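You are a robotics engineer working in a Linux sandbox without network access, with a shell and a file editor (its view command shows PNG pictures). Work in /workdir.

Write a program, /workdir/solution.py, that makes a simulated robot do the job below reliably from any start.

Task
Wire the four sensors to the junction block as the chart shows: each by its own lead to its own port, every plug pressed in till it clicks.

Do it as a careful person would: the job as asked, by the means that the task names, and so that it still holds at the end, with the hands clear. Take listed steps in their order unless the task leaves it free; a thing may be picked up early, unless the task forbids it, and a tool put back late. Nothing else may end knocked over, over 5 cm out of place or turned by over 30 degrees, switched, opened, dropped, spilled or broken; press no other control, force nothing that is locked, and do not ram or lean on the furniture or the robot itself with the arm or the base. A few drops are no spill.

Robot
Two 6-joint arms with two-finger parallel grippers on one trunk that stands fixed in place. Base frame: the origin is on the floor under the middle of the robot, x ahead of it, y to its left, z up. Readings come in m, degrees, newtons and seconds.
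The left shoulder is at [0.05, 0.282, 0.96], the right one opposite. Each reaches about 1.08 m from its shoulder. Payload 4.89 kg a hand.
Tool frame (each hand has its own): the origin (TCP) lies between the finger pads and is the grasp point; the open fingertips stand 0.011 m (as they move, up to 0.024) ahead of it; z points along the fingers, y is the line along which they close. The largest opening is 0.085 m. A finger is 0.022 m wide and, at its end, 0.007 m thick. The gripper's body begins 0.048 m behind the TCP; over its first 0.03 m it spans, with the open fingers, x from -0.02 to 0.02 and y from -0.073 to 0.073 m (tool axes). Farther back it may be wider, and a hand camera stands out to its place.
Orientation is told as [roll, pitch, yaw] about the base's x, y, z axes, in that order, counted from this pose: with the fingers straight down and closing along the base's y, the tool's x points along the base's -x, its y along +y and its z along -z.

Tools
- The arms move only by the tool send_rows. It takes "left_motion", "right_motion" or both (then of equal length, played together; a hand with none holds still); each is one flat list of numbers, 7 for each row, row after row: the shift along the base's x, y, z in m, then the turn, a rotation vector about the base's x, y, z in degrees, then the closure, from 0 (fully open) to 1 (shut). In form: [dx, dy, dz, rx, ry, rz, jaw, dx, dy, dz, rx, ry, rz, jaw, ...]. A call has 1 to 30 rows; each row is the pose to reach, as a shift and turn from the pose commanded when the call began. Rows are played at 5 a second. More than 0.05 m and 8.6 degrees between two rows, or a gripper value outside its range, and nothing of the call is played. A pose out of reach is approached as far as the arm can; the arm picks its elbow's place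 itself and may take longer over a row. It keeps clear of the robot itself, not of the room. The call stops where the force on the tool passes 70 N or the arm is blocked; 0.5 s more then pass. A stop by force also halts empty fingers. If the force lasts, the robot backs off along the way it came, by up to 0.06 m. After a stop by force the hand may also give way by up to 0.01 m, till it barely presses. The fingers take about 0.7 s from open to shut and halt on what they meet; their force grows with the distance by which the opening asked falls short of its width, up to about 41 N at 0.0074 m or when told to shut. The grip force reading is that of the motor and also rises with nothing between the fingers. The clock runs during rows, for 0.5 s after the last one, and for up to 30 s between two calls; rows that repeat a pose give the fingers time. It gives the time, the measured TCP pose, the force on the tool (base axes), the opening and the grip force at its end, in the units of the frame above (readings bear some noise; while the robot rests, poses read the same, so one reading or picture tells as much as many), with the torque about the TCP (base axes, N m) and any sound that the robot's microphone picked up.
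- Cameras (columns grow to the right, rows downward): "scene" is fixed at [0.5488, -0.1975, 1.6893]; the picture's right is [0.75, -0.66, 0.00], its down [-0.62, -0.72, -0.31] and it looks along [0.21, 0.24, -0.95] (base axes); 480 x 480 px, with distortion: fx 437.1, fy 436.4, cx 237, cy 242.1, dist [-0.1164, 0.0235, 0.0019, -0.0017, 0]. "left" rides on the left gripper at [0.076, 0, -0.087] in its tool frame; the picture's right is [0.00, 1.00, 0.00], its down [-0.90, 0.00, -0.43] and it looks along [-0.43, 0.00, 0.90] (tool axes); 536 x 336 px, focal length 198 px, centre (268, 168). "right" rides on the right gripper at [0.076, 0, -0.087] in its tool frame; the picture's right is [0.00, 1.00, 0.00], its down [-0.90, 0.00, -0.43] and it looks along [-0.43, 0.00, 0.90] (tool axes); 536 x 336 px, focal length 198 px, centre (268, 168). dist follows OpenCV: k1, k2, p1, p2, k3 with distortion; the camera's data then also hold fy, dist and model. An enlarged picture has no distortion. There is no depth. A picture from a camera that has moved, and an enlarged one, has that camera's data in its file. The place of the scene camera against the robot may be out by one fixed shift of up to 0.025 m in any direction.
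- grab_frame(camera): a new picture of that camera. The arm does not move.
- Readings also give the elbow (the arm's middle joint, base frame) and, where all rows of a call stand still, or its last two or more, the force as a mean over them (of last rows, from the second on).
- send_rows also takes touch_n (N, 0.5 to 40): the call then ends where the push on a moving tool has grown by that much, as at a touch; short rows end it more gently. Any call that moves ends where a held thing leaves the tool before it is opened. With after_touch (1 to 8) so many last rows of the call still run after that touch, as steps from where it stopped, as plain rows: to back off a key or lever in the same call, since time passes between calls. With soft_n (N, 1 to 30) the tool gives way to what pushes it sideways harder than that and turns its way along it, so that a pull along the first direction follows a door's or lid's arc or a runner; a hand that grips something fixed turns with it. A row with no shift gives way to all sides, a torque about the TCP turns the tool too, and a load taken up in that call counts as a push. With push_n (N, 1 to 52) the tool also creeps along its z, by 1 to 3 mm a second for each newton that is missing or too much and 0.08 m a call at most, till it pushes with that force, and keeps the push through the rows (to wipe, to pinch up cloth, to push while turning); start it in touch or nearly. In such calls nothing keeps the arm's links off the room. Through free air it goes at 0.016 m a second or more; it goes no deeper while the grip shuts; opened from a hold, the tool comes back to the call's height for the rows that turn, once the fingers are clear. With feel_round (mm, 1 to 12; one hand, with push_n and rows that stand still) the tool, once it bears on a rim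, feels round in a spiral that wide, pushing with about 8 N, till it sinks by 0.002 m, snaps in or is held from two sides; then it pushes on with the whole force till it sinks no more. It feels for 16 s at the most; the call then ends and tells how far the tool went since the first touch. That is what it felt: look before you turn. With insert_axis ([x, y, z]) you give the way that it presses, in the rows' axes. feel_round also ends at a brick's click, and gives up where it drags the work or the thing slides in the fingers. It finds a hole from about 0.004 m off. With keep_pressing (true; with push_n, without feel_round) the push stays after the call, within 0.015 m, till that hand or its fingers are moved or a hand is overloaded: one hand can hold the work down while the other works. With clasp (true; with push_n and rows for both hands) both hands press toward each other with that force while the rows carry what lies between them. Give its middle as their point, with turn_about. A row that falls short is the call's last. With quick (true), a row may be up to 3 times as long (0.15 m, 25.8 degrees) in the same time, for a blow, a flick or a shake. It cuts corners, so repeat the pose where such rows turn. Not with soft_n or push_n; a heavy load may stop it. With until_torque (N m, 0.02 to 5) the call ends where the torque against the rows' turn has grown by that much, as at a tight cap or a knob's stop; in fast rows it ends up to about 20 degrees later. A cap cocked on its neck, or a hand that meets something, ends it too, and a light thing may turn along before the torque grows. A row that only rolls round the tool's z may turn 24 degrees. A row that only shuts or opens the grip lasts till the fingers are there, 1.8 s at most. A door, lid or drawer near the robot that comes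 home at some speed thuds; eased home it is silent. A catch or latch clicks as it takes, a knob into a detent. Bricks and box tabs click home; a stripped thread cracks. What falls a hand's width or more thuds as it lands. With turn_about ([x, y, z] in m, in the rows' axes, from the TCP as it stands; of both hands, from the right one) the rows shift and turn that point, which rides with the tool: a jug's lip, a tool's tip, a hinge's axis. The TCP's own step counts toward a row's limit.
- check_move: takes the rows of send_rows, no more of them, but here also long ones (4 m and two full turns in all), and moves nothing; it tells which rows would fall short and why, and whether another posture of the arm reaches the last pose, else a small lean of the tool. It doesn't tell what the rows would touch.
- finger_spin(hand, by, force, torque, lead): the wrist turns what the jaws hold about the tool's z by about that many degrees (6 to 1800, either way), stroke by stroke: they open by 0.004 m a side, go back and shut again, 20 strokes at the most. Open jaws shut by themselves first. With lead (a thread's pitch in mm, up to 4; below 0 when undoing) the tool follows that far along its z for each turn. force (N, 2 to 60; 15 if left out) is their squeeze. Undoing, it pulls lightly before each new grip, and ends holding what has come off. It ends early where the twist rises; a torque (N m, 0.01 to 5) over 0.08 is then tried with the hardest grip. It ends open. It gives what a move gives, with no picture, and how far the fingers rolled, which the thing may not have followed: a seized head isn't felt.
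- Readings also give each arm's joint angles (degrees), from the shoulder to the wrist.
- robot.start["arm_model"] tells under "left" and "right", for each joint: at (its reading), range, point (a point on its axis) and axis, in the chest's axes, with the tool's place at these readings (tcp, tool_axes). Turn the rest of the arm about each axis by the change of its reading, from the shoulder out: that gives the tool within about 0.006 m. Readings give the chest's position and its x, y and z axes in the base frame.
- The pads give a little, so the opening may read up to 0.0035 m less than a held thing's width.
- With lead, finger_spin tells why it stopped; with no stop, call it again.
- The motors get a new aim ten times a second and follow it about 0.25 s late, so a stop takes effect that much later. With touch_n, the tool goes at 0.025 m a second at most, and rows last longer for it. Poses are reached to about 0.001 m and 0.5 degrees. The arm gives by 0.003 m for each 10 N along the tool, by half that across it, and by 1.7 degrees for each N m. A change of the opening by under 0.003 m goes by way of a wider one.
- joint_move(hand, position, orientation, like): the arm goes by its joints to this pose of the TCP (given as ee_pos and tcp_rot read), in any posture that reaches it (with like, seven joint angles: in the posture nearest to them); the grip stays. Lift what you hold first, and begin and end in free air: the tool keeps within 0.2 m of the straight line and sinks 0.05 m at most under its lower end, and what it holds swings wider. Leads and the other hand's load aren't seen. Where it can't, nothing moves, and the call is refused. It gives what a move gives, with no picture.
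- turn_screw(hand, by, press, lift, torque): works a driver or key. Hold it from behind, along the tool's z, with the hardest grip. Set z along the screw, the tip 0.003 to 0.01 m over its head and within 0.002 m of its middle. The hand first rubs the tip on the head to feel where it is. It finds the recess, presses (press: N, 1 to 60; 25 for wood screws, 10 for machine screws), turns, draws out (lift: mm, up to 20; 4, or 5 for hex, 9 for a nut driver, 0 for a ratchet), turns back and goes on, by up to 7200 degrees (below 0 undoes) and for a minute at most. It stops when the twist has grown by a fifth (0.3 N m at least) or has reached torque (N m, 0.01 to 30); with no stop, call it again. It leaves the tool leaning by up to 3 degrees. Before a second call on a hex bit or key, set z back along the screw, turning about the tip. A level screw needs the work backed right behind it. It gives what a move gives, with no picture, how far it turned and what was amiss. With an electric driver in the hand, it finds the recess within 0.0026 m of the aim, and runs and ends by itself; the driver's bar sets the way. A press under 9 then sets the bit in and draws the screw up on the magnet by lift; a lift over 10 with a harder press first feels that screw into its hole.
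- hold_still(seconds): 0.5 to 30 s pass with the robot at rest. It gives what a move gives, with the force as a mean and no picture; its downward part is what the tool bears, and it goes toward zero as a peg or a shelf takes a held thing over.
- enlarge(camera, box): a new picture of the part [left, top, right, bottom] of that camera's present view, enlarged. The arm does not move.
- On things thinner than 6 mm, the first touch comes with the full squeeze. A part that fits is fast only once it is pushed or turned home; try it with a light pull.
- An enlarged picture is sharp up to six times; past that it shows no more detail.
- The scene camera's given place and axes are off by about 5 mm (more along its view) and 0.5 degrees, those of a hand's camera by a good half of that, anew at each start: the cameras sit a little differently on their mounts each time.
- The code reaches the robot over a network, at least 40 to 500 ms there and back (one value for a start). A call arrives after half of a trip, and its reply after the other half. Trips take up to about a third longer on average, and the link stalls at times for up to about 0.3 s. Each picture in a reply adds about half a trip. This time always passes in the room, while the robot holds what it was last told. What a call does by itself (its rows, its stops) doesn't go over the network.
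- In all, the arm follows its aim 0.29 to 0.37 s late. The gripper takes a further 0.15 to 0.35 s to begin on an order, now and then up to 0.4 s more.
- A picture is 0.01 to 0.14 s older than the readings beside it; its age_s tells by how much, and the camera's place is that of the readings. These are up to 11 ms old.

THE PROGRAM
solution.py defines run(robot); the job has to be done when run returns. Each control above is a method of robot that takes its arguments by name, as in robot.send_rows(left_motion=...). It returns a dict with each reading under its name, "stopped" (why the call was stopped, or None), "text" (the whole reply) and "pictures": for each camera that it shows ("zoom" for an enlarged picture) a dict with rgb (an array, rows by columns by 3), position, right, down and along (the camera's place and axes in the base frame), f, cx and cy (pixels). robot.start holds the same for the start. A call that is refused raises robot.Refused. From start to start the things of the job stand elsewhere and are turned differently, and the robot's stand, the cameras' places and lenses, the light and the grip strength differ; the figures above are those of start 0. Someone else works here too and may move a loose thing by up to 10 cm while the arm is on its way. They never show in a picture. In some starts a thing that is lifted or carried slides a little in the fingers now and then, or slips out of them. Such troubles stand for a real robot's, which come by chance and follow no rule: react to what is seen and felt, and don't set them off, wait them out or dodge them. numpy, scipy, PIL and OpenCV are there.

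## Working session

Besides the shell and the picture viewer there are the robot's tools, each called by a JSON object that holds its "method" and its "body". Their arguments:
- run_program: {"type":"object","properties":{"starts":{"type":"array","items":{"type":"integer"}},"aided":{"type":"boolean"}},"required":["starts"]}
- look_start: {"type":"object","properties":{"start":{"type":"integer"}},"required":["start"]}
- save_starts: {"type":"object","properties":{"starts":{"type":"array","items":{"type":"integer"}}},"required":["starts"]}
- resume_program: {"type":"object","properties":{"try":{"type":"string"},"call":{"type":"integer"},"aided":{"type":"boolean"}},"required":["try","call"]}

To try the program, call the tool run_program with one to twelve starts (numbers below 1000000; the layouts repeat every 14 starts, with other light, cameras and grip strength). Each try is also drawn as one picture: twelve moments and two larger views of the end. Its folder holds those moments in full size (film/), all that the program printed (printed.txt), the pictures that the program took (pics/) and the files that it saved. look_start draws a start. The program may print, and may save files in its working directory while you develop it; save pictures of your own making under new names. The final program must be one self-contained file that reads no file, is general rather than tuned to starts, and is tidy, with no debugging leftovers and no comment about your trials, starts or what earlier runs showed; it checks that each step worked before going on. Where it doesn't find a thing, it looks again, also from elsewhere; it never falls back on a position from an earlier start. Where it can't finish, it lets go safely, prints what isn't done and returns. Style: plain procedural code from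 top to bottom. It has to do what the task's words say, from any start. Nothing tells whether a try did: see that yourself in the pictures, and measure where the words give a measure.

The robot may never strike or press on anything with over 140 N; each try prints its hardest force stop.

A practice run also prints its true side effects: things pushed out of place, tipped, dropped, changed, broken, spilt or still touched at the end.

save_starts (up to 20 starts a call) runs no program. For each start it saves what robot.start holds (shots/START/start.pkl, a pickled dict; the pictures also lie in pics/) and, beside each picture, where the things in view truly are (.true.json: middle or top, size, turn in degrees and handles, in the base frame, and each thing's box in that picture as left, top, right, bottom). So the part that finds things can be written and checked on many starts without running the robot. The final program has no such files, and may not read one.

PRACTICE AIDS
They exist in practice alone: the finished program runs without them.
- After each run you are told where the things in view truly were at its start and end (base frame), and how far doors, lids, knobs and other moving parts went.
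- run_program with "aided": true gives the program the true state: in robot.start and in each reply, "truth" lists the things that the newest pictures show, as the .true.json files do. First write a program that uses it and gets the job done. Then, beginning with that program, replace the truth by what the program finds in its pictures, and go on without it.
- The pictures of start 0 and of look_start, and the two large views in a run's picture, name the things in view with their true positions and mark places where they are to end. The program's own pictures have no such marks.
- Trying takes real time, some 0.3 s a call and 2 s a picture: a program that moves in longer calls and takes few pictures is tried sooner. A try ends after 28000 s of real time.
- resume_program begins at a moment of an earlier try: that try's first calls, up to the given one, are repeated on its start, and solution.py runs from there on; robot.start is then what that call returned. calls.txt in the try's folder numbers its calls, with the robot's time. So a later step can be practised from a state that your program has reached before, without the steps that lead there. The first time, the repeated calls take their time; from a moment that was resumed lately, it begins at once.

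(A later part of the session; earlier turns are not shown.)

```bash
cd /workdir; cat src/60_grasp.py
```

```text
# ---------------------------------------------------------------- taking a plug
# A hold is a plug in the tool's frame, with its "colour" and whether it is "firm" enough to plug in.

def gripper_points(opening):
    """Points on the outside of a gripper, in its tool frame."""
    half = opening / 2
    profile = [(0.011, half + 0.0075, 0.0235), (0.011, half + 0.0135, 0.018), (0.011, half + 0.0135, 0.002),
               (0.011, half + 0.0135, -0.014), (0.018, half + 0.031, -0.022), (0.018, 0.06, -0.05),
               (0.018, 0.067, -0.075), (0.011, half, 0.0235)]
    points = [(i * x, j * y, z) for x, y, z in profile for i in (-1, 0, 1) for j in (-1, 1)]
    points += [(x, y, z) for x, z in ((0.081, -0.082), (0.098, -0.108), (-0.057, -0.08)) for y in (-0.025, 0, 0.025)]
    return np.array(points)


def grasp_pose(plug, tilt, depth):
    """Tool pose that leans over a plug's cable, with the fingers' heels this far under its axis."""
    axis = plug["axis"]
    up = unit(UP - axis * axis[2])
    sin, cos = np.sin(np.radians(tilt)), np.cos(np.radians(tilt))
    x, z = cos * axis + sin * up, sin * axis - cos * up
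    axes = np.array([x, np.cross(z, x), z]).T
    return plug["neck"] - (0.016 if tilt else 0.021) * axis - depth * up - axes @ FINGER_HEEL, axes


def lane(plug, points, start, end):
    """How near to a plug's axis some points come alongside this stretch of it."""
    along = unit(plug["axis"] * [1, 1, 0])
    s, t = ((points - plug["neck"]) @ np.array([along, np.cross(UP, along)]).T).T
    return float(np.min(np.abs(t[(s > start) & (s < end)]), initial=0.05))


def plan_grasp(job, hand, plug, cables, plugs):
    """The best way to take a plug: leaning and deep, or else upright and over the cables, only to move it."""
    upright = grasp_pose(plug, 0, 0.0024)
    ways = [(True, grasp_pose(plug, tilt, 0.007)) for tilt in (30, 42)]
    ways += [(False, upright), (False, (upright[0], upright[1] * [-1, -1, 1]))]
    options = []
    for rank, (firm, pose) in enumerate(ways):
        yaw, pitch, _ = angles(pose[1])
        room = lane(plug, plugs, -0.025, 0.003) - 0.003
        if firm:
            room = min(room, lane(plug, cables, -0.021, -0.007))
        if not YAW_RANGE[hand][0] < yaw < YAW_RANGE[hand][1] or abs(pitch) > 55:
            room = -1.0
        for opening in (0.03, 0.026, 0.023, 0.02):
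            spare = min(room - opening / 2 - 0.0075,
                        fixture_distance(job, pose[0] + gripper_points(opening) @ pose[1].T).min() - 0.001)
            worth = min(spare, opening / 2 - RADIUS, 0.005) + 0.01 * (firm and spare > 0) - 0.0005 * rank
            options.append({"pose": pose, "opening": opening, "firm": firm, "spare": spare, "worth": worth})
    return max(options, key=lambda option: option["worth"])


def on_bench(job, firmness):
    def beliefs(neck, axis):
        return [firmness * (neck[2] - job["bench"] - RADIUS) / 0.003, firmness * axis[2] / 0.08]
    return beliefs


def lies_flat(job, plug):
    return abs(plug["neck"][2] - job["bench"] - RADIUS) < 0.002 and abs(plug["axis"][2]) < 0.07


def look_down(job, hand, place):
    """A near picture of a place on the bench, and the top views made from it."""
    job["opening"][hand] = 0.06
    travel(job, {hand: viewpoint(place, 0, -16, 0.24)})
    pic = photo(job, hand, VIEW_BOX)
    points = level_grid(place - 0.16, place + 0.16, job["bench"] + 0.005, 0.001)
    return pic, make_view(job, points, {colour: top_view(job, pic, colour, points) for colour in HUES})


def look_closely(job, hand, colour, guess):
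    """Look where a plug should lie. Gives the plug, the picture and what lies about."""
    pic, view = look_down(job, hand, guess["neck"])
    for plug in view["plugs"][colour]:
        plug = fit_plug([pic], colour, plug, on_bench(job, 1), (0.005, 0.002, 0.0015))
        log("  near", plug["neck"], plug["axis"], plug["fit"], true_miss(job, colour, plug))
        if plug["fit"] > 0.6 and abs(plug["neck"][2] - job["bench"]) < 0.09:
            return plug, pic, clutter(job, view, colour)
    return None


def holding(job, hand):
    """Whether the fingers stand as they do on one plug. If not, they let go of whatever they have caught."""
    gap = job["reading"][hand + "_finger_gap"]
    if hand in job["hold"] and not 0.0125 < gap < 0.0165:
        log("  gap", hand, gap)
        del job["hold"][hand]
        set_jaws(job, hand, max(gap + 0.008, 0.02))
    return hand in job["hold"]


def grip(job, hand, colour, plug, firm):
    """Shut the fingers on a plug that lies between them, and note how it sits."""
    set_jaws(job, hand, 0.0)
    place, axes = tool_pose(job, hand)
    job["hold"][hand] = {"colour": colour, "firm": firm, "neck": (plug["neck"] - place) @ axes * [1, 0, 1],
                         "axis": unit(plug["axis"] @ axes * [1, 0, 1])}
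    log("  told", job["hold"][hand]["neck"] * 1000, state(job, hand))
    return holding(job, hand)


def rise(job, hand, opening=0.024):
    """Open the fingers a little and take them up and away."""
    set_jaws(job, hand, opening)
    job["hold"].pop(hand, None)
    shift(job, hand, 0.09 * UP, rows=5)


def grasp(job, hand, colour, guess):
    """Take the plug that lies about there. Tells "held", "cramped" or "missed"."""
    if guess["neck"][0] > job["back"] + 0.04:
        return "cramped"
    seen = look_closely(job, hand, colour, guess)
    if seen is None:
        return "missed"
    plug, first, about = seen
    plan = plan_grasp(job, hand, plug, *about)
    log("  plan", plan["firm"], plan["opening"], plan["spare"], angles(plan["pose"][1]))
    job["opening"][hand] = plan["opening"]
    if plan["spare"] < -0.001 or not travel(job, {hand: raised(plan["pose"], 0.1)}, {hand: raised(plan["pose"], 0.04)}):
        return "cramped"
    second = photo(job, hand, HOVER_BOX)
    plug = fit_plug([first, second], colour, plug, on_bench(job, 0.3), (0.005, 0.002, 0.001))
    log("  both", plug["neck"], plug["axis"], plug["fit"], true_miss(job, colour, plug))
    flat = lies_flat(job, plug)
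    if flat:
        plug["axis"] = unit(plug["axis"] * [1, 1, 0])
    plan = plan_grasp(job, hand, plug, *about)
    if plug["fit"] < 0.7 or plan["spare"] < -0.003:
        rise(job, hand, job["opening"][hand])
        return "missed"
    job["opening"][hand] = plan["opening"]
    travel(job, {hand: raised(plan["pose"], 0.04)}, {hand: raised(plan["pose"], 0.022)})
    touched = not travel(job, {hand: raised(plan["pose"], -0.003 * (flat and plan["firm"]))}, pace=0.05, touch_n=3)
    place, axes = tool_pose(job, hand)
    short = place[2] - plan["pose"][0][2]
    log("  down", place - plan["pose"][0], plan["firm"], state(job, hand))
    if touched:
        if flat and plan["firm"] and short < 0.0015:
            plug["neck"][2] = (place + axes @ FINGER_HEEL)[2] + RADIUS
        shift(job, hand, 0.001 * UP)
    if short < (0.0055 if plan["firm"] else 0.002) and grip(job, hand, colour, plug, plan["firm"] and short < 0.003):
        return "held"
    rise(job, hand, plan["opening"])
    return "missed"


# ---------------------------------------------------------------- moving a lead on the bench

def aim_pose(job, hand, neck, bearing, dip=0.0):
    """Tool pose that has the held plug's neck at this place and its tip to that bearing, so far below level."""
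    hold = job["hold"][hand]
    x, _, z = hold["axis"]
    axes = attitude(bearing - 180 * np.sign(bearing) * (x > 0), np.degrees(np.arctan(z / x)) - dip * np.sign(x))
    return neck - axes @ hold["neck"], axes


def held_neck(job, hand):
    place, axes = tool_pose(job, hand)
    return place + axes @ job["hold"][hand]["neck"]


def far_end(job, hand):
    """Where the other end of the lead in this hand is, and how far from there this end lies easily."""
    colour, other, here = job["hold"][hand]["colour"], OTHER[hand], held_neck(job, hand)
    if (colour, other) in job["seated"]:
        return socket_of(job, colour, other), 0.39
    if other in job["hold"]:
        end = held_neck(job, other)
        return end, 0.39 if end[2] > job["bench"] + 0.08 else 0.48
    return max([plug["neck"] for plug in job["view"]["plugs"][colour]] + [here - [0, SIDE[hand] * 0.35, 0]],
               key=lambda end: np.linalg.norm(end - here)), 0.48


def open_bench(job, colour):
    """Places on the bench before the fixtures, and how much room there is about each for a plug of this lead."""
    view = job["view"]
    taken = np.any([~view["bare"]] + [view["tops"][other] > 0.4 for other in HUES if other != colour], 0)
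    points, room = view["points"][::5, ::5], ndimage.distance_transform_edt(~taken)[::5, ::5] * 0.001
    ahead = (points[..., 0] > job["back"] - 0.2) & (points[..., 0] < job["back"] - 0.04)
    return points[ahead], np.minimum(room, fixture_distance(job, points) - 0.035)[ahead]


def set_down(job, hand):
    """Lay the held plug on the nearest free part of the bench, pointing away from the lead's other end."""
    points, room = open_bench(job, job["hold"][hand]["colour"])
    end, easy = far_end(job, hand)
    span = np.linalg.norm(points - end, axis=-1)
    wrong = np.maximum(np.abs(span - easy) - 0.035, 0)
    wrong += np.maximum(0.75 * span - SIDE[hand] * (points[:, 1] - end[1]), 0)
    best = np.argmin(np.linalg.norm(points - held_neck(job, hand), axis=-1) + 12 * np.maximum(0.04 - room, 0) + 30 * wrong)
    log("  spot", points[best], room[best], span[best], wrong[best])
    bearing = np.degrees(np.arctan2(*(points[best] - end)[1::-1]))
    pose = aim_pose(job, hand, [*(points[best] + 0.012 * heading(bearing))[:2], job["bench"] + RADIUS], bearing)
    here = tool_pose(job, hand)
    height = max(here[0][2] - pose[0][2], 0.045)
    travel(job, {hand: raised(here, pose[0][2] + height - here[0][2])}, {hand: raised(pose, height)},
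           {hand: raised(pose, 0.025)}, pace=0.6)
    if not travel(job, {hand: pose}, pace=0.06, touch_n=3):
        shift(job, hand, 0.001 * UP)
    log("  set down", state(job, hand))
    rise(job, hand, 0.028)


def lay_out(job, hand):
    """Lift a lead by its held plug till it hangs free, and lay it down straight with its far plug in the open."""
    points, room = open_bench(job, job["hold"][hand]["colour"])
    ahead, across = SPOTS[job["layings"] % len(SPOTS)]
    job["layings"] += 1
    wish = [job["back"] - ahead, -SIDE[hand] * across, job["bench"]]
    cost = np.sum(((points - wish) / [0.018, 0.05, 1]) ** 2, 1) - np.minimum(room, 0.04) / 0.008
    spot = points[np.argmin(np.where(-SIDE[hand] * points[:, 1] < across + 0.03, cost, np.inf))]
    poses = [aim_pose(job, hand, spot + [-near, SIDE[hand] * out, height], SIDE[hand] * bearing, dip)
             for near, out, height, bearing, dip in LAYING]
    log("  lay", spot)
    travel(job, {OTHER[hand]: home(job, OTHER[hand], 0.5)})
    travel(job, {hand: raised(tool_pose(job, hand), 0.08)}, pace=0.2)
    travel(job, {hand: poses[0]}, {hand: poses[1]}, pace=0.5)
    job["reading"] = job["robot"].hold_still(seconds=15)
    if holding(job, hand):
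        travel(job, *({hand: pose} for pose in poses[2:]), pace=0.5)
    log("  drawn", state(job, hand))


def plan_pinch(job, view, colour):
    """The hand and the upright pose with most room to pinch a lead's cable, or None."""
    cable = view["points"][view["tops"][colour] > 0.5]
    about = np.concatenate(clutter(job, view, colour))
    best = 0.0, None
    for point in cable[::25]:
        piece = cable[np.linalg.norm(cable - point, axis=1) < 0.02]
        middle = piece.mean(0)
        _, spreads, directions = np.linalg.svd(piece - middle, full_matrices=False)
        if len(piece) < 100 or spreads[1] > 0.2 * spreads[0] or not job["view"]["edge"] + 0.02 < middle[0] < job["back"]:
            continue
        hand = "left" if middle[1] > job["centre"] else "right"
        axes = attitude((np.degrees(np.arctan2(*directions[0, 1::-1])) + 90) % 180 - 90, 0)
        place = np.array([*middle[:2], job["bench"] + FINGER_TOE[2]])
        spare = min(np.min(np.linalg.norm(about - middle, axis=1), initial=0.05) - 0.018,
                    fixture_distance(job, place + gripper_points(0.016) @ axes.T).min())
        if min(spare, 0.01) + 0.01 * (middle[0] - job["back"] + 0.05) > best[0]:
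            best = min(spare, 0.01) + 0.01 * (middle[0] - job["back"] + 0.05), (hand, (place, axes))
    return best[1]


def draw_out(job, colour):
    """Pinch the cable of a lead whose plugs cannot be taken, and draw it toward the middle of the bench."""
    plan = plan_pinch(job, look_over(job), colour)
    if plan is None:
        return False
    hand, pose = plan
    plan = plan_pinch(job, look_down(job, hand, pose[0] - FINGER_TOE[2] * UP)[1], colour)
    log("  pinch", hand, plan and plan[1][0])
    if plan is None:
        return False
    pose = plan[1]
    job["opening"][hand] = 0.016
    if travel(job, {hand: raised(pose, 0.1)}, {hand: raised(pose, 0.025)}):
        travel(job, {hand: raised(pose, -0.002)}, pace=0.05, touch_n=3)
        shift(job, hand, 0.001 * UP)
        gap = set_jaws(job, hand, 0.0)[hand + "_finger_gap"]
        log("  pinched", state(job, hand))
        if 0.001 < gap < 0.009:
            travel(job, {hand: raised(pose, 0.02)}, {hand: ([job["back"] - 0.16, *pose[0][1:]] + 0.01 * UP, pose[1])},
                   pace=0.15, touch_n=8)
    rise(job, hand, 0.016)
    return True
```

```bash
cd /workdir; cat src/70_insert.py src/90_run.py
```

```text
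# ---------------------------------------------------------------- plugging in

def upright_pose(job, hand, hold, neck):
    """Tool pose that has a held plug pointing straight down with its neck at this place."""
    axes = attitude(job["fixture"][hand]["yaw"], np.degrees(np.arctan2(hold["axis"][2], hold["axis"][0])) - 90)
    return neck - axes @ hold["neck"], axes


def see_hold(job, hand):
    """Look how far the plug has slid along in the fingers. Tells whether it can still be pressed home."""
    hold, (place, axes) = job["hold"][hand], tool_pose(job, hand)
    told = {"neck": place + axes @ hold["neck"], "axis": axes @ hold["axis"]}

    def beliefs(neck, axis):
        slide = (neck - told["neck"]) @ told["axis"]
        return [slide / 0.01, *(neck - told["neck"] - slide * told["axis"]) / 0.0001, *(axis - told["axis"]) / 0.002]

    plug = fit_plug([photo(job, hand, HOLD_BOX)], hold["colour"], told, beliefs, (0.007, 0.003, 0.0015), sides=False)
    slide = (plug["neck"] - told["neck"]) @ told["axis"]
    log("  see", round(slide * 1000, 1), plug["fit"])
    log("  hold", hand, true_hold(job, hand))
    if plug["fit"] > 0.2:
        hold["neck"] = hold["neck"] + slide * hold["axis"]
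    return (FINGER_TOE - hold["neck"]) @ hold["axis"] < COLLAR - 0.0015


def carry(job, colour):
    """Lift the lead by its held plugs and bring them, pointing down, before their sockets."""
    necks = {hand: socket_of(job, colour, hand) + [-0.09, 0, 0.08] for hand in HANDS}
    if len(job["hold"]) == 2:
        necks["right"][1] = necks["left"][1] - np.clip(necks["left"][1] - necks["right"][1], 0.28, 0.35)
    goals = {hand: upright_pose(job, hand, hold, necks[hand]) for hand, hold in job["hold"].items()}
    lifted = {}
    for hand, goal in goals.items():
        place, axes = tool_pose(job, hand)
        place += 0.025 * unit(far_end(job, hand)[0] - place) + [0.3 * max(goal[0][0] - place[0], 0), 0, 0]
        lifted[hand] = np.array([*place[:2], job["bench"] + 0.15]), line((place, axes), goal, 6)[0][1]
    return travel(job, lifted, pace=0.17) and travel(job, goals, pace=0.7)


def press_home(job, hand, socket):
    """Lower the held plug into the socket under it and press it in. Tells whether it clicked home."""
    def height():
        return (held_neck(job, hand) - socket)[2]

    heard = shift(job, hand, (0.011 - height()) * UP, rows=10, touch_n=7)["text"]
    log("  touch", held_neck(job, hand) - socket, state(job, hand))
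    if height() > NOSE - 0.0035:
        heard += shift(job, hand, [0, 0, 0], rest=3, push_n=12, feel_round=6, insert_axis=[0, 0, -1])["text"]
        log("  feel", held_neck(job, hand) - socket, state(job, hand))
    if height() < NOSE - 0.0035:
        heard += shift(job, hand, -0.022 * UP, rows=14, touch_n=16)["text"]
        log("  press", held_neck(job, hand) - socket, state(job, hand))
    askew = np.linalg.norm((held_neck(job, hand) - socket)[:2]) > 0.0015
    if height() < NOSE - 0.006 and (askew or "snap" not in heard):
        # A plug that went in askew binds: grip it anew, square to the socket, and press again.
        square = upright_pose(job, hand, job["hold"][hand], socket + height() * UP)
        set_jaws(job, hand, 0.021)
        travel(job, {hand: square}, pace=0.1)
        set_jaws(job, hand, 0.0)
        log("  centre", held_neck(job, hand) - socket, state(job, hand))
        heard += shift(job, hand, -0.016 * UP, rows=11, touch_n=18)["text"]
        log("  press", held_neck(job, hand) - socket, state(job, hand))
    return "snap" in heard and "pop" not in heard.split("snap")[-1] and height() < COLLAR + 0.003


def back_off(job, hand):
    """Let go of a plug in its socket and leave the fixture the way the hand came."""
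    set_jaws(job, hand, 0.028)
    job["hold"].pop(hand, None)
    place, axes = tool_pose(job, hand)
    back = place - 0.07 * heading(job["fixture"][hand]["yaw"]) + 0.015 * UP
    travel(job, {hand: (back, axes)}, {hand: (back + [-0.06, SIDE[hand] * 0.03, 0.06], axes)}, pace=0.7)
    travel(job, {hand: home(job, hand, 0.36 if OTHER[hand] in job["hold"] else 0.22)})


def plug_in(job, hand, colour):
    """Plug in the held end of a lead. If that fails, the hold is marked for taking anew."""
    socket, back = socket_of(job, colour, hand), heading(job["fixture"][hand]["yaw"])

    def over(offset, height):
        return {hand: upright_pose(job, hand, job["hold"][hand], socket + offset * back + (NOSE + height) * UP)}

    travel(job, over(-0.05, 0.035), over(0, 0.018), pace=0.7)
    if holding(job, hand) and see_hold(job, hand):
        travel(job, over(0, 0.009))
        travel(job, over(0, 0.004), touch_n=7)
        if holding(job, hand) and press_home(job, hand, socket):
            job["seated"].add((colour, hand))
            back_off(job, hand)
            return True
        shift(job, hand, 0.03 * UP, rows=6, rest=1)
    place, axes = tool_pose(job, hand)
    travel(job, {hand: (place + 0.02 * UP, axes)}, {hand: (place + 0.04 * UP - 0.11 * back, axes)}, pace=0.7)
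    if holding(job, hand):
        job["hold"][hand]["firm"] = False
    return False


def shed(job, hand):
    """After losing a plug, open wide and turn the fingers down, so that its cable slides off them."""
    set_jaws(job, hand, 0.06)
    place, axes = tool_pose(job, hand)
    down = place + 0.01 * UP, attitude(angles(axes)[0], 0)
    travel(job, {hand: down}, {hand: raised(down, 0.06)}, pace=0.5)


def take_seated(job, hand, colour):
    """Grip the plug that should stand in a socket. Tells whether it is there."""
    socket, back = socket_of(job, colour, hand), heading(job["fixture"][hand]["yaw"])
    plug = {"neck": socket + COLLAR * UP, "axis": -UP}
    pose = upright_pose(job, hand, NEAT_HOLD, plug["neck"])
    job["opening"][hand] = 0.034
    job["seated"].discard((colour, hand))
    travel(job, {hand: (pose[0] - 0.12 * back + 0.06 * UP, pose[1])}, {hand: (pose[0] - 0.035 * back, pose[1])})
    if travel(job, {hand: pose}, pace=0.1, touch_n=5) and grip(job, hand, colour, plug, True):
        return True
    back_off(job, hand)
    return False


def unplug(job, hand, colour):
    if take_seated(job, hand, colour):
        place, axes = tool_pose(job, hand)
        travel(job, {hand: (place + 0.035 * UP, axes)}, {hand: (place + [-0.11, 0, 0.07], axes)}, pace=0.4)


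def stands_home(job, hand, colour, pic):
    """Whether a picture shows that lead's plug fully down in its socket."""
    neck = socket_of(job, colour, hand) + COLLAR * UP

    def beliefs(place, axis):
        return [*(place - neck) / [0.00005, 0.0005, 0.01], *axis[:2] / 0.002]

    plug = fit_plug([pic], colour, {"neck": neck, "axis": -UP}, beliefs, (0.005, 0.002, 0.001))
    log("  stands", colour, hand, plug["neck"] - neck, plug["fit"])
    return plug["fit"] > 0.5 and np.linalg.norm(plug["neck"] - neck) < 0.0025


def inspect(job):
    """Look at all plugs that are in; press on those that do not show as home, and note those that are out."""
    for hand in HANDS:
        doubtful = [colour for colour in HUES if (colour, hand) in job["seated"]]
        for yaw, pitch in ((0, -55), (SIDE[hand] * -20, -45)):
            if doubtful:
                travel(job, {OTHER[hand]: home(job, OTHER[hand], 0.4)})
                travel(job, {hand: viewpoint(job["fixture"][hand]["middle"] + 0.02 * UP, yaw, pitch, 0.26)})
                pic = photo(job, hand, ROW_BOX)
                doubtful = [colour for colour in doubtful if not stands_home(job, hand, colour, pic)]
        for colour in doubtful:
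            if take_seated(job, hand, colour):
                shift(job, hand, 0.025 * UP, rows=8, rest=1)
                plug_in(job, hand, colour)
                if hand in job["hold"]:
                    set_down(job, hand)
        travel(job, {hand: home(job, hand, 0.4)})
# ---------------------------------------------------------------- the job

def open_ends(job, colour):
    return [hand for hand in HANDS if (colour, hand) not in job["seated"]]


def share_out(job, colour):
    """Which hand is to take which loose plug of a lead, and how well it can: {hand: (plug, plan)}."""
    hands = [hand for hand in open_ends(job, colour) if hand not in job["hold"]]
    plugs = sorted(job["view"]["plugs"][colour], key=lambda plug: -plug["neck"][1])
    if len(hands) == 2 and len(plugs) == 1:
        hands = ["left" if plugs[0]["neck"][1] > job["centre"] else "right"]
    about = clutter(job, job["view"], colour)
    return {hand: (plug, plan_grasp(job, hand, plug, *about)) for hand, plug in zip(hands, plugs)}


def next_lead(job, colours):
    """The lead that lies on top and is easiest to take."""
    def merit(colour):
        plans = [plan for _, plan in share_out(job, colour).values()]
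        whole = sum(length for _, length in burdens(job["view"], colour))
        log(colour, whole, [(round(p["score"], 2), p["neck"][:2]) for p in job["view"]["plugs"][colour]], [(p["firm"], round(p["spare"], 4)) for p in plans])
        return 3 * sum(max(plan["worth"], -0.01) for plan in plans) - whole - 0.1 * (len(plans) < 2)

    return max(colours, key=merit)


def secure(job, colours):
    """Look over the bench, and lay any plug that hangs over its edge back on it."""
    look_over(job)
    log("edge", job["view"]["edge"] - job["back"])
    for colour in colours * 2:
        for hand, (plug, _) in share_out(job, colour).items():
            if plug["neck"][0] < job["view"]["edge"] + 0.005:
                log("===== secure", colour)
                if grasp(job, hand, colour, plug) == "held":
                    set_down(job, hand)
                look_over(job)
                break


def take_next(job, colour, tries):
    """Try for the loose plug of a lead that has been tried least and is easiest to take."""
    choices = share_out(job, colour)
    if not choices:
        return "missed"
    hand = min(choices, key=lambda hand: (tries[hand], -choices[hand][1]["worth"]))
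    outcome = grasp(job, hand, colour, choices[hand][0])
    log(" ", hand, outcome)
    tries[hand] += outcome != "held"
    if outcome == "held":
        job["view"]["plugs"][colour] = [plug for plug in job["view"]["plugs"][colour] if plug is not choices[hand][0]]
    return outcome


def wire(job, colour):
    """Plug in both ends of a lead, a step at a time, looking again after each mishap."""
    tries, rounds, misses, fresh = dict.fromkeys(HANDS, 0), 0, 0, True
    crossings = [place[1] for place, _ in burdens(job["view"], colour)]
    tangled, job["layings"] = bool(crossings), 0
    if tangled:
        middle = np.mean([plug["neck"][1] for plug in job["view"]["plugs"][colour]])
        tries["left" if np.mean(crossings) > middle else "right"] = 1
    while open_ends(job, colour) and rounds < 24:
        snapshot(job, colour)
        ends = open_ends(job, colour)
        held = [hand for hand in ends if hand in job["hold"] and holding(job, hand)]
        unfit = [hand for hand in held if not job["hold"][hand]["firm"]]
        if held == ends and unfit:
            set_down(job, unfit[0])
        elif held == ends:
            carry(job, colour)
            for hand in ends:
                if not (all(holding(job, end) for end in open_ends(job, colour)) and plug_in(job, hand, colour)):
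                    break
            for hand in open_ends(job, colour):
                if not holding(job, hand):
                    shed(job, hand)
            tangled = len(job["hold"]) == 1 and len(open_ends(job, colour)) == 2
        elif tangled and held:
            lay_out(job, held[0])
            tangled, misses = False, 0
        elif tangled and len(ends) == 1:
            unplug(job, OTHER[ends[0]], colour)
        elif misses >= 3 and not held:
            if not draw_out(job, colour):
                break
            misses = 0
        else:
            if not fresh:
                look_over(job, out=(0.22, 0.1, 0.34)[misses % 3])
            outcome = take_next(job, colour, tries)
            misses += outcome != "held"
            tangled |= outcome == "cramped" or misses >= 2
            if outcome == "held":
                fresh, misses = True, 0
                continue
        rounds, fresh = rounds + 1, False
    for hand in list(job["hold"]):
        if holding(job, hand):
            set_down(job, hand)


def run(robot):
    job = new_job(robot)
    if not survey(job):
        print("Not done: the sensors or the junction block were not found.")
        return
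    if not read_chart(job):
        print("Not done: the chart could not be read.")
        return
    log(job["chart"])
    dump(job)
    for _ in range(3):
        colours = [colour for colour in HUES if open_ends(job, colour)]
        if not colours:
            break
        while colours:
            secure(job, colours)
            colour = next_lead(job, colours)
            colours.remove(colour)
            log("=====", colour)
            wire(job, colour)
        inspect(job)
    travel(job, {hand: home(job, hand, 0.4) for hand in HANDS})
    for colour in HUES:
        for hand in open_ends(job, colour):
            print(f"Not done: the {colour} lead is not plugged into the {FIXTURE[hand]}.")
```

```bash
cd /workdir; cat sm.py lg.sh pt.py mkt.sh tests/drop.py; ls runs | tail -30; python3 sm.py 030 60 | head -60
```

```text
import sys,re,glob,numpy as np
# one line per lead: events only
for d in sorted(glob.glob('/workdir/runs/%s_start*'%sys.argv[1]),key=lambda d:int(d.split('start')[1])):
    if len(sys.argv)>2 and d.split('start')[1] not in sys.argv[2:]: continue
    out=d.split('/')[-1]+':'
    for l in open(d+'/log.txt'):
        w=l.split()
        if not w: continue
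        if w[0]=='=====': out+="\n  "+" ".join(w[1:])+":"
        elif w[0] in('left','right') and len(w)==2: out+=' %s-%s'%(w[0][0].upper(),w[1])
        elif w[0]=='plan' and w[1]=='False': out+=' (move)'
        elif w[0]=='gap': out+=' GAP'+w[2]
        elif w[0]=='set': out+=' setdown'
        elif w[0]=='drawn': out+=' drawn'
        elif w[0]=='pinched': out+=' pinched'+re.search(r'gap(\S+)',l).group(1)
        elif w[0]=='pinch' and 'None' in l: out+=' NOPINCH'
        elif w[0]=='centre': out+=' centre'
        elif w[0]=='feel': out+=' feel'
        elif w[0]=='press': out+=' press' if 'snap' in l else ' press?'
        elif w[0]=='travel:' and 'changed by as much' not in l and 'the force on the tool changed' not in l: out+=' STOP['+l.strip()[8:90]+']'
        elif w[0]=='hold':
            m=re.search(r'\[(.*?)\] tilt (\S+) est (\S+)',l)
            if m:
                v=[float(x) for x in m.group(1).split()]
                if max(map(abs,v))>1.9 or int(m.group(2))>3: out+=' SLID%s t%s'%(v,m.group(2))
        elif w[0]=='stands':
            v=[float(x) for x in re.search(r'\[(.*?)\]',l).group(1).split()]
            out+=(' ' if 'stand' in out.split('\n')[-1] else '\n  stand ')+'%s%s %.1f/%.2f'%(w[1][0],w[2][0].upper(),v[2]*1000,float(w[-1]))
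        if 'pop' in l or 'thud' in l: out+=' POP/THUD'
    print(out)
    p=open(d+'/printed.txt').read().strip()
    if p: print('  PRINTED',p[-600:])
#!/bin/bash
# lg.sh run [pattern-to-drop]
sed 's/np.float64//g; s/array//g; s/\[.stopped in row[^]]*\]//; s/stopped in row [0-9]* ([a-z]* hand)//; s/the force on the to[a-z ]*/touch/; s/the [a-z]* tool went since the first touch: //; s/  */ /g' runs/$1/log.txt | grep -v -E "${2:-^ (near|over|told|travel: :|aim|both|end|plan)}" | cut -c1-200
# pt.py run t0 t1 [cols scale] -> v/a.png montage of the pictures taken between those times
import sys,glob,cv2,numpy as np
run,t0,t1=sys.argv[1],float(sys.argv[2]),float(sys.argv[3])
cols=int(sys.argv[4]) if len(sys.argv)>4 else 4; sc=float(sys.argv[5]) if len(sys.argv)>5 else 0.55
ts=[float(l.split()[1]) for l in open('runs/%s/calls.txt'%run) if l.split()[3] in('enlarge','grab_frame')]
fs=sorted(f for f in glob.glob('runs/%s/pics/*.png'%run) if '/000_' not in f)
ts=ts[len(ts)-len(fs):]
sel=[(t,f) for t,f in zip(ts,fs) if t0<=t<=t1]
ims=[]
for t,f in sel:
    i=cv2.resize(cv2.imread(f),None,fx=sc,fy=sc,interpolation=cv2.INTER_AREA if sc<1 else cv2.INTER_CUBIC)
    cv2.putText(i,'%s t%.0f'%(f.split('/')[-1][:3],t),(3,12),0,0.45,(0,0,255),1); ims.append(i)
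H=max(i.shape[0] for i in ims); W=max(i.shape[1] for i in ims)
M=np.zeros(((len(ims)+cols-1)//cols*H,cols*W,3),np.uint8)
for k,i in enumerate(ims): M[k//cols*H:k//cols*H+i.shape[0],k%cols*W:k%cols*W+i.shape[1]]=i
cv2.imwrite('v/a.png',M); print(len(ts),len(fs),len(ims))
#!/bin/bash
cd /workdir; ./mk.sh; cat tests/$1.py >> solution.py; python3 -m py_compile solution.py
import sys as _sys
_travel, _run = travel, run
_plan, _count = [], {}


def _drop(job, hand):
    log("===== DROP", hand, state(job, hand))
    set_jaws(job, hand, 0.04)
    set_jaws(job, hand, 0.0)


def travel(job, *stages, **options):
    ok = _travel(job, *stages, **options)
    who = _sys._getframe(1).f_code.co_name
    if who in ("carry", "plug_in") and job["hold"]:
        hand = _sys._getframe(1).f_locals.get("hand") if who == "plug_in" else None
        lead = len({c for c, h in job["seated"] if h == "right"})
        key = (lead, who, hand)
        _count[key] = _count.get(key, 0) + 1
        for event in list(_plan):
            if event[:4] == (lead, who, hand, _count[key]) and event[4] in job["hold"]:
                _plan.remove(event)
                log("event", event)
                _drop(job, event[4])
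                return False
    return ok


def run(robot):
    rng = np.random.default_rng(int(robot.start["pictures"]["scene"]["rgb"].sum()))
    kinds = [("carry", None, 1, "left"), ("carry", None, 1, "right"), ("carry", None, 2, "left"), ("carry", None, 2, "right"),
             ("plug_in", "left", 1, "left"), ("plug_in", "right", 1, "right"), ("plug_in", "right", 1, "right")]
    for lead in (int(rng.integers(0, 2)), int(rng.integers(2, 4))):
        _plan.append((lead, *kinds[rng.integers(len(kinds))]))
    _run(robot)
023_start25
023_start27
023_start31
023_start35
023_start37
023_start40
023_start48
024_start14
025_start14
026_start14
027_start14
027_start22
027_start27
027_start35
027_start37
028_start14
028_start19
028_start22
028_start35
028_start43
028_start49
028_start52
028_start55
029_start35
030_start35
030_start43
030_start56
030_start58
030_start59
030_start60
030_start60:
  orange: R-held L-held press press
  yellow: R-held L-held
  DROP left t174 p[0.7262, 0.1639, 0.8852] r[0.1, -60.0, 0.2] F[0.1, -0.5, -0.1] gap0.0145: GAP0.0 drawn (move) L-missed (move) L-missed drawn (move) GAP0.0001 L-missed (move) GAP0.0001 L-missed drawn (move) GAP0.0001 L-missed (move) GAP0.0001 L-missed drawn (move) GAP0.0001 L-missed (move) GAP0.0001 L-missed drawn GAP0.0001 L-missed (move) GAP0.0001 L-missed drawn (move) GAP0.0001 L-missed GAP0.0001 L-missed drawn GAP0.0001 L-missed GAP0.0001 L-missed drawn (move) GAP0.0001 L-missed setdown
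  blue: GAP0.0001 L-missed GAP0.0001 L-missed R-held drawn L-cramped drawn L-cramped drawn (move) GAP0.0001 L-missed (move) GAP0.0001 L-missed drawn (move) GAP0.0001 L-missed (move) GAP0.0001 L-missed drawn GAP0.0001 L-missed GAP0.0001 L-missed drawn (move) GAP0.0001 L-missed L-cramped drawn (move) GAP0.0001 L-missed (move) GAP0.0001 L-missed drawn GAP0.0001 L-missed GAP0.0001 L-missed setdown
  green: GAP0.0001 L-missed GAP0.0001 L-missed R-held drawn GAP0.0001 L-missed GAP0.0001 L-missed drawn GAP0.0001 L-missed GAP0.0001 L-missed drawn GAP0.0001 L-missed L-cramped drawn GAP0.0001 L-missed GAP0.0001 L-missed drawn L-cramped drawn GAP0.0001 L-missed GAP0.0001 L-missed drawn GAP0.0001 L-missed GAP0.0001 L-missed drawn GAP0.0001 L-missed setdown
  stand oL 0.8/1.00 oR 0.2/1.00
  green: GAP0.0001 L-missed R-cramped GAP0.0001 L-missed
  yellow: R-held L-cramped drawn GAP0.0001 L-missed GAP0.0001 L-missed drawn L-cramped drawn GAP0.0001 L-missed GAP0.0001 L-missed drawn GAP0.0001 L-missed GAP0.0001 L-missed drawn GAP0.0001 L-missed GAP0.0001 L-missed drawn GAP0.0001 L-missed GAP0.0001 L-missed drawn GAP0.0001 L-missed GAP0.0001 L-missed STOP[stopped in row 13 (right hand): the held thing left the tool; the commanded pose i] POP/THUD drawn POP/THUD GAP0.0 (move) R-held L-cramped drawn setdown
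  blue: GAP0.0001 L-missed STOP[ ['left hand out of reach, approached as far as the arm can: row 12 (row 12: the a] L-cramped R-cramped pinched0.0035 GAP0.0001 L-missed R-cramped GAP0.0001 L-missed pinched0.0036 R-cramped STOP[ ['left hand out of reach, approached as far as the arm can: row 11 (row 11: the a] L-cramped R-cramped pinched0.0041 GAP0.0001 L-missed R-cramped GAP0.0001 L-missed pinched0.004 R-cramped STOP[ ['left hand out of reach, approached as far as the arm can: row 11 (row 11: the a] L-cramped R-cramped pinched0.0041 GAP0.0001 L-missed R-cramped GAP0.0001 L-missed pinched0.0032
  stand oL 0.5/1.00 oR 0.3/1.00
  yellow: R-held GAP0.0001 L-missed GAP0.0001 L-missed drawn L-cramped drawn L-cramped drawn GAP0.0001 L-missed L-cramped drawn GAP0.0001 L-missed GAP0.0001 L-missed drawn (move) L-cramped drawn L-cramped drawn L-cramped drawn (move) L-cramped drawn GAP0.0001 L-missed GAP0.0001 L-missed drawn setdown
  blue: GAP0.0001 L-missed STOP[ ['left hand out of reach, approached as far as the arm can: row 10 (row 10: the a] L-cramped R-held drawn GAP0.0001 L-missed GAP0.0001 L-missed drawn GAP0.0001 L-missed GAP0.0001 L-missed drawn GAP0.0001 L-missed GAP0.0001 L-missed drawn L-cramped drawn GAP0.0001 L-missed GAP0.0001 L-missed drawn GAP0.0001 L-missed GAP0.0001 L-missed drawn L-cramped drawn L-cramped drawn setdown
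  green: L-cramped L-cramped R-cramped pinched0.0042 R-cramped L-cramped R-cramped pinched0.0033 L-cramped R-cramped L-cramped pinched0.0036 R-cramped L-cramped R-cramped pinched0.0039 L-cramped L-cramped R-cramped pinched0.004 R-cramped L-cramped R-cramped pinched0.0036
  stand oL 0.5/1.00 oR 0.1/1.00
  PRINTED Not done: the yellow lead is not plugged into the sensors.
Not done: the yellow lead is not plugged into the block.
Not done: the green lead is not plugged into the sensors.
Not done: the green lead is not plugged into the block.
Not done: the blue lead is not plugged into the sensors.
Not done: the blue lead is not plugged into the block.
```

```bash
cd /workdir; grep -n "DROP" runs/030_start60/log.txt; ./lg.sh 030_start60 "^zzz" | sed -n '48,130p'
```

```text
54:===== DROP left t174 p[0.7262, 0.1639, 0.8852] r[0.1, -60.0, 0.2] F[0.1, -0.5, -0.1] gap0.0145  
 both [0.7295 0.1792 0.7488] [-0.021 0.9997 0.0119] 1.0 miss[0.6 1.2 0.7]
 travel: : touch; the 
 down [ 0.0003 0.0009 -0.0013] True t161 p[0.7301, 0.1619, 0.7663] r[-0.2, 30.2, -88.9] F[-0.8, 0.1, 0.4] gap0.0229 : touch
 told [ 5.4335 -0. 25.6609] t163 p[0.7303, 0.1616, 0.7674] r[-0.2, 30.2, -88.9] F[0.11, -0.1, 0.26] gap0.0145 
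 left held
event (1, 'carry', None, 2, 'left')
===== DROP left t174 p[0.7262, 0.1639, 0.8852] r[0.1, -60.0, 0.2] F[0.1, -0.5, -0.1] gap0.0145 
 gap left 0.0
 lay [0.7206 0.0505 0.7453]
 drawn t226 p[0.7191, -0.4495, 0.7937] r[0.1, 30.0, 90.3] F[0.3, -0.3, -1.0] gap0.0148 
 near [0.7004 0.0524 0.745 ] [ 0.1511 0.9845 -0.0887] 1.0 miss[ 1.5 -0.5 -2.5]
 plan False 0.03 0.0245 [-98.7236 -5.0885 0. ]
 both [0.6992 0.0528 0.7467] [ 0.1334 0.9908 -0.0235] 1.0 miss[ 0.4 0.9 -1.2]
 travel: : touch; the 
 down [ 0.0007 -0.0009 0.0038] False t242 p[0.6986, 0.042, 0.7716] r[-0.1, 0.2, -97.8] F[-0.2, 0.4, 1.4] gap0.03 : touch
 left missed
 near [0.7018 0.0508 0.7448] [ 0.1451 0.9842 -0.1012] 1.0 miss[ 1.9 -0.1 -2.6]
 plan False 0.03 0.0245 [-98.385 -5.81 0. ]
 both [0.6998 0.0514 0.7468] [ 0.0995 0.9948 -0.0206] 0.9844 miss[ 0.2 0.4 -1.1]
 travel: : touch; the 
 down [-0.0002 -0.0006 0.0026] False t265 p[0.6986, 0.0409, 0.7705] r[0.0, 0.0, -95.6] F[0.3, 0.6, 1.8] gap0.0298 : touch
 left missed
 lay [0.7256 0.0005 0.7453]
 drawn t308 p[0.7258, -0.5, 0.7937] r[-0.2, 30.0, 89.7] F[0.7, 0.0, 0.9] gap0.0148 ['stops so far: 1, the hardest at 92 N']
 near [ 0.7219 -0.0008 0.744 ] [ 0.1806 0.9796 -0.0881] 1.0 miss[ 1.9 -0.7 -3.5]
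 plan False 0.03 0.0245 [-100.4439 -5.054 0. ]
 both [ 0.7203 -0.0003 0.7464] [ 0.1503 0.9886 -0.0085] 0.9688 miss[ 0.4 -0.2 -1.5]
 down [-0.0005 0.0001 -0.0008] False t325 p[0.7183, -0.0101, 0.7667] r[-0.2, -0.2, -98.7] F[0.9, -1.1, 0.0] gap0.0001 ['stops so far: 1, the hardest at 92 N']
 told [10.1507 0. 20.2584] t331 p[0.7183, -0.0102, 0.7667] r[-0.2, -0.2, -98.7] F[-0.05, -0.06, -0.05] gap0.0001 ['stops so far: 1, the hardest at 92 N']
 gap left 0.0001
 left missed
 near [ 0.7223 -0.0009 0.7436] [ 0.185 0.9787 -0.089 ] 1.0 miss[ 2.2 -0.8 -3.9]
 plan False 0.03 0.0245 [-100.7064 -5.1067 -0. ]
 both [ 0.7201 -0.0003 0.7463] [ 0.1513 0.9884 -0.0116] 0.9062 miss[ 0.2 -0.3 -1.6]
 down [ 0.0016 -0.0001 0.0005] False t362 p[0.7202, -0.0103, 0.7679] r[0.0, 0.1, -98.7] F[-0.1, -0.4, 0.0] gap0.0001 ['stops so far: 1, the hardest at 92 N']
 told [ 9.7926 -0. 21.7147] t368 p[0.7202, -0.0103, 0.768] r[0.0, 0.1, -98.7] F[0.01, 0.07, -0.01] gap0.0001 ['stops so far: 1, the hardest at 92 N']
 gap left 0.0001
 left missed
 lay [ 0.6806 -0.0145 0.7453]
 drawn t422 p[0.6793, -0.5149, 0.7951] r[-0.4, 29.7, 89.5] F[0.1, -0.6, -0.3] gap0.0148 ['stops so far: 1, the hardest at 92 N']
 near [ 0.6378 -0.0206 0.7474] [-0.0457 0.9989 -0.0053] 1.0 miss[ 1. 0.4 -0.6]
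 plan False 0.03 0.0245 [-87.381 -0.3032 0. ]
 both [ 0.6376 -0.0204 0.7464] [-0.0499 0.9988 -0.0031] 1.0 miss[-0.1 0.6 -1.5]
 down [0.0003 0.0001 0.0001] False t439 p[0.6384, -0.0303, 0.7676] r[-0.1, 0.2, -87.2] F[0.3, -0.1, 0.5] gap0.0001 ['stops so far: 1, the hardest at 92 N']
 told [ 9.9191 -0. 21.3935] t445 p[0.6384, -0.0304, 0.7678] r[-0.1, 0.2, -87.2] F[-0.04, -0.09, 0.02] gap0.0001 ['stops so far: 1, the hardest at 92 N']
 gap left 0.0001
 left missed
 near [ 0.6377 -0.0207 0.7479] [-0.0346 0.9994 -0.0039] 1.0 miss[ 0.9 0.3 -0.1]
 plan False 0.03 0.0245 [-88.0175 -0.223 0. ]
 both [ 0.6376 -0.0205 0.7469] [-0.0451 0.999 0.0017] 1.0 miss[ 0.8 0.5 -1.1]
 down [-0.0005 -0.0006 0. ] False t476 p[0.6375, -0.0311, 0.768] r[0.1, 0.0, -87.4] F[0.4, -0.6, 0.1] gap0.0001 ['stops so far: 1, the hardest at 92 N']
 told [10.5874 0. 21.2064] t482 p[0.6375, -0.0311, 0.7681] r[0.1, 0.0, -87.4] F[-0.07, -0.05, 0.0] gap0.0001 ['stops so far: 1, the hardest at 92 N']
 gap left 0.0001
 left missed
 lay [0.7206 0.0605 0.7453]
 drawn t537 p[0.7214, -0.4406, 0.7952] r[-0.1, 29.9, 90.2] F[1.2, -0.5, -0.2] gap0.0148 ['stops so far: 1, the hardest at 92 N']
 near [0.6966 0.0611 0.7481] [ 0.1051 0.9944 -0.0069] 1.0 miss[-0.1 0.1 0.2]
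 plan False 0.03 0.0245 [-96.032 -0.398 0. ]
 both [0.6968 0.0612 0.7461] [ 0.1142 0.9933 -0.0171] 1.0 miss[ 0.1 0.3 -1.8]
 down [-0.0003 0.0001 -0.0006] False t554 p[0.6953, 0.0514, 0.7666] r[0.3, 0.0, -96.6] F[0.2, 0.2, -0.4] gap0.0001 ['stops so far: 1, the hardest at 92 N']
 told [ 9.9302 0. 20.5935] t560 p[0.6953, 0.0514, 0.7667] r[0.3, 0.0, -96.6] F[-0.1, -0.04, -0.09] gap0.0001 ['stops so far: 1, the hardest at 92 N']
 gap left 0.0001
 left missed
 near [0.6984 0.0606 0.7448] [ 0.1525 0.9841 -0.0906] 1.0 miss[ 1.5 -0.3 -2.6]
 plan False 0.03 0.0245 [-98.8096 -5.1984 0. ]
 both [0.6966 0.0613 0.7461] [ 0.1156 0.9933 -0.0082] 0.8906 miss[-0.1 0.4 -1.8]
 down [-0.0001 -0.0005 0.0011] False t591 p[0.6954, 0.0509, 0.7683] r[0.2, -0.1, -96.8] F[0.3, -0.4, -0.8] gap0.0001 ['stops so far: 1, the hardest at 92 N']
 told [10.5453 -0. 22.2418] t597 p[0.6955, 0.0509, 0.7684] r[0.2, -0.1, -96.8] F[0.09, 0.07, -0.07] gap0.0001 ['stops so far: 1, the hardest at 92 N']
 gap left 0.0001
 left missed
 lay [0.7256 0.0255 0.7453]
 drawn t651 p[0.7267, -0.4734, 0.7944] r[-0.3, 29.8, 89.6] F[-0.3, 0.6, 0.1] gap0.0148 ['stops so far: 1, the hardest at 92 N']
 near [0.722 0.017 0.7425] [ 0.3545 0.9345 -0.0311] 1.0 miss[ 2.9 0.4 -5.3]
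 plan True 0.02 0.0001 [-110.7739 28.2184 0. ]
 both [0.7195 0.0175 0.7467] [ 0.3555 0.9333 -0.0509] 0.9531 miss[ 0.4 0.9 -1. ]
 down [-0.0002 0.0004 -0.0004] False t669 p[0.7157, 0.0085, 0.7674] r[0.3, 0.0, -111.0] F[0.6, 0.0, 0.3] gap0.0001 ['stops so far: 1, the hardest at 92 N']
 told [ 9.7192 0. 20.8366] t675 p[0.7158, 0.0085, 0.7675] r[0.3, 0.0, -111.0] F[-0.05, -0.01, -0.06] gap0.0001 ['stops so far: 1, the hardest at 92 N']
 gap left 0.0001
 left missed
 near [0.7218 0.0167 0.7426] [ 0.3532 0.9349 -0.0352] 1.0 miss[ 2.7 0.1 -5.2]
 plan False 0.03 0.0245 [-110.6992 -2.0186 0. ]
 both [0.7192 0.0172 0.7465] [ 0.3372 0.9414 -0.0117] 1.0 miss[ 0.2 0.6 -1.4]
 down [0.001 0.0007 0.0001] False t708 p[0.7168, 0.0085, 0.7677] r[-0.2, 0.1, -109.6] F[0.3, 0.3, -0.7] gap0.0001 ['stops so far: 1, the hardest at 92 N']
```

```bash
cd /workdir; awk '$2>245 && $2<370' runs/030_start60/calls.txt | cut -c1-260; ls runs/030_start60; python3 pt.py 030_start60 225 365 4 0.55
```

```text
107 246.6 s send_rows
108 250.4 s send_rows
109 250.7 s enlarge
110 254.1 s send_rows
111 254.3 s enlarge
112 259.3 s send_rows
113 259.6 s enlarge
114 261.4 s send_rows
115 264.7 s send_rows
116 265.8 s send_rows
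117 267.0 s send_rows
118 268.1 s send_rows
119 272.1 s send_rows
120 275.1 s send_rows
121 280.8 s send_rows
122 283.1 s send_rows
123 298.8 s hold_still
124 304.4 s send_rows
125 307.9 s send_rows
126 310.4 s send_rows
127 310.6 s enlarge
128 314.4 s send_rows
129 314.7 s enlarge
130 319.5 s send_rows
131 319.7 s enlarge
132 321.5 s send_rows
133 325.0 s send_rows
134 331.0 s send_rows
135 337.0 s send_rows
136 343.1 s send_rows
137 344.9 s send_rows
138 348.9 s send_rows
139 349.2 s enlarge
140 352.4 s send_rows
141 352.6 s enlarge
142 357.2 s send_rows
143 357.4 s enlarge
144 359.2 s send_rows
145 362.4 s send_rows
146 368.5 s send_rows
calls.txt
film
film.png
job.pkl
log.txt
pics
printed.txt
snaps.pkl
solution.py
truth.txt
475 475 12
```

View /workdir/v/a.png

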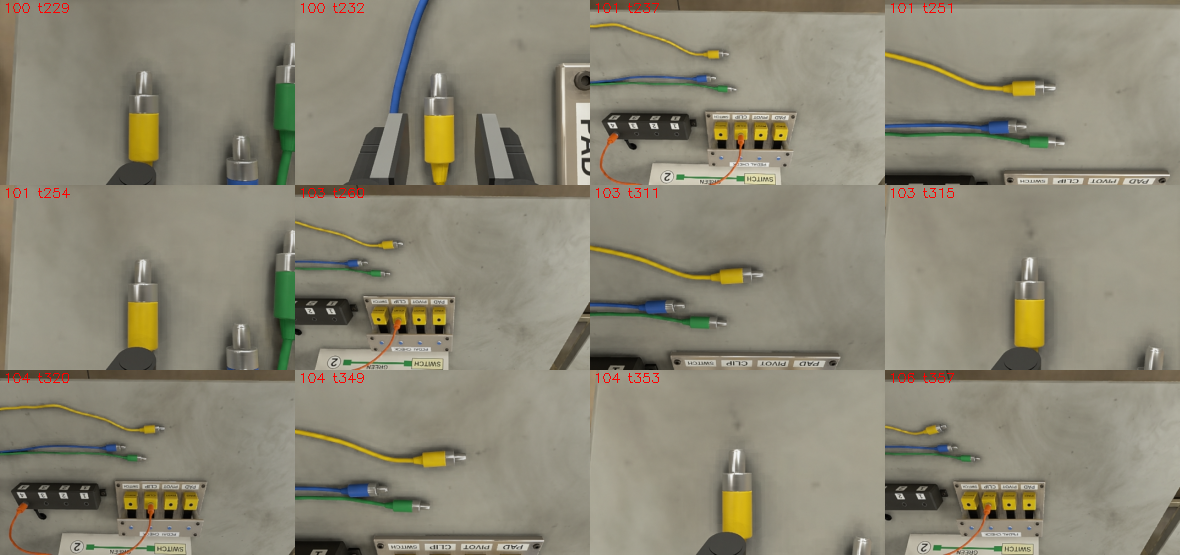

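```bash
cd /workdir; sed -i "s|fs=sorted(f for f in glob.glob('runs/%s/pics/\*.png'%run) if '/000_' not in f)|fs=sorted((f for f in glob.glob('runs/%s/pics/*.png'%run) if '/000_' not in f),key=lambda f:int(f.split('/')[-1].split('_')[0]))|" pt.py; python3 pt.py 030_start60 170 330 4 0.55; ./lg.sh 030_start60 "^zzz" | grep -n -E "stops so far|^ travel|drawn" | head -8; ls runs/030_start60/film | head -20
```

```text
475 475 9
15: travel: : touch; the 
22: travel: : touch; the 
42: travel: : touch; the 
49: travel: : touch; the 
57: drawn t226 p[0.7191, -0.4495, 0.7937] r[0.1, 30.0, 90.3] F[0.3, -0.3, -1.0] gap0.0148 
61: travel: : touch; the 
67: travel: : touch; the 
71: drawn t308 p[0.7258, -0.5, 0.7937] r[-0.2, 30.0, 89.7] F[0.7, 0.0, 0.9] gap0.0148 ['stops so far: 1, the hardest at 92 N']
00_0s.png
01_107s.png
02_229s.png
03_624s.png
04_973s.png
05_1495s.png
06_2043s.png
07_2940s.png
08_3438s.png
09_4248s.png
10_4968s.png
11_6049s.png
```

View /workdir/v/a.png

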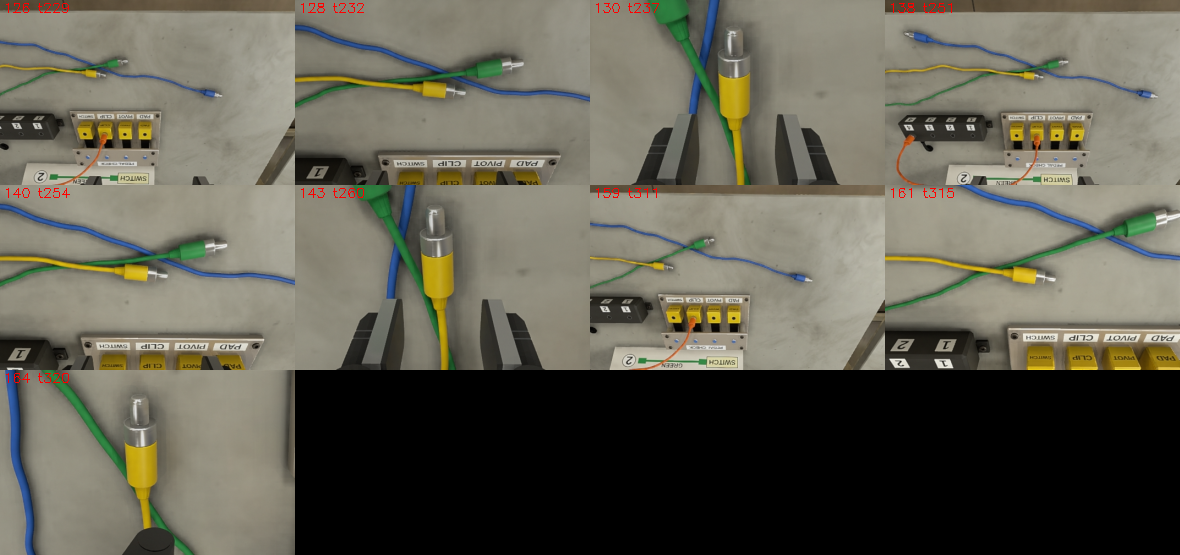

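```bash
cd /workdir; awk '$2>235 && $2<247' runs/030_start60/calls.txt; head -3 runs/030_start60/calls.txt
cat > solution.py <<'EOF'
import numpy as np
def show(r):
    print([l[:300] for l in r["text"].split("\n") if not l.startswith(("right_", "chest", "right joints"))], r["stopped"])
def run(robot):
    show(robot.start)
    robot.grab_frame(camera="left")
    robot.grab_frame(camera="scene")
    for jaw in (0.0, 1.0, 0.0):
        show(robot.send_rows(left_motion=[0,0,0,0,0,0,jaw]*3))
        robot.grab_frame(camera="left")
EOF
```

```text
101 237.2 s send_rows
102 237.4 s enlarge
103 239.3 s send_rows
104 242.5 s send_rows
105 243.5 s send_rows
106 244.7 s send_rows
107 246.6 s send_rows
1 1.8 s send_rows
2 2.0 s enlarge
3 6.8 s send_rows
```

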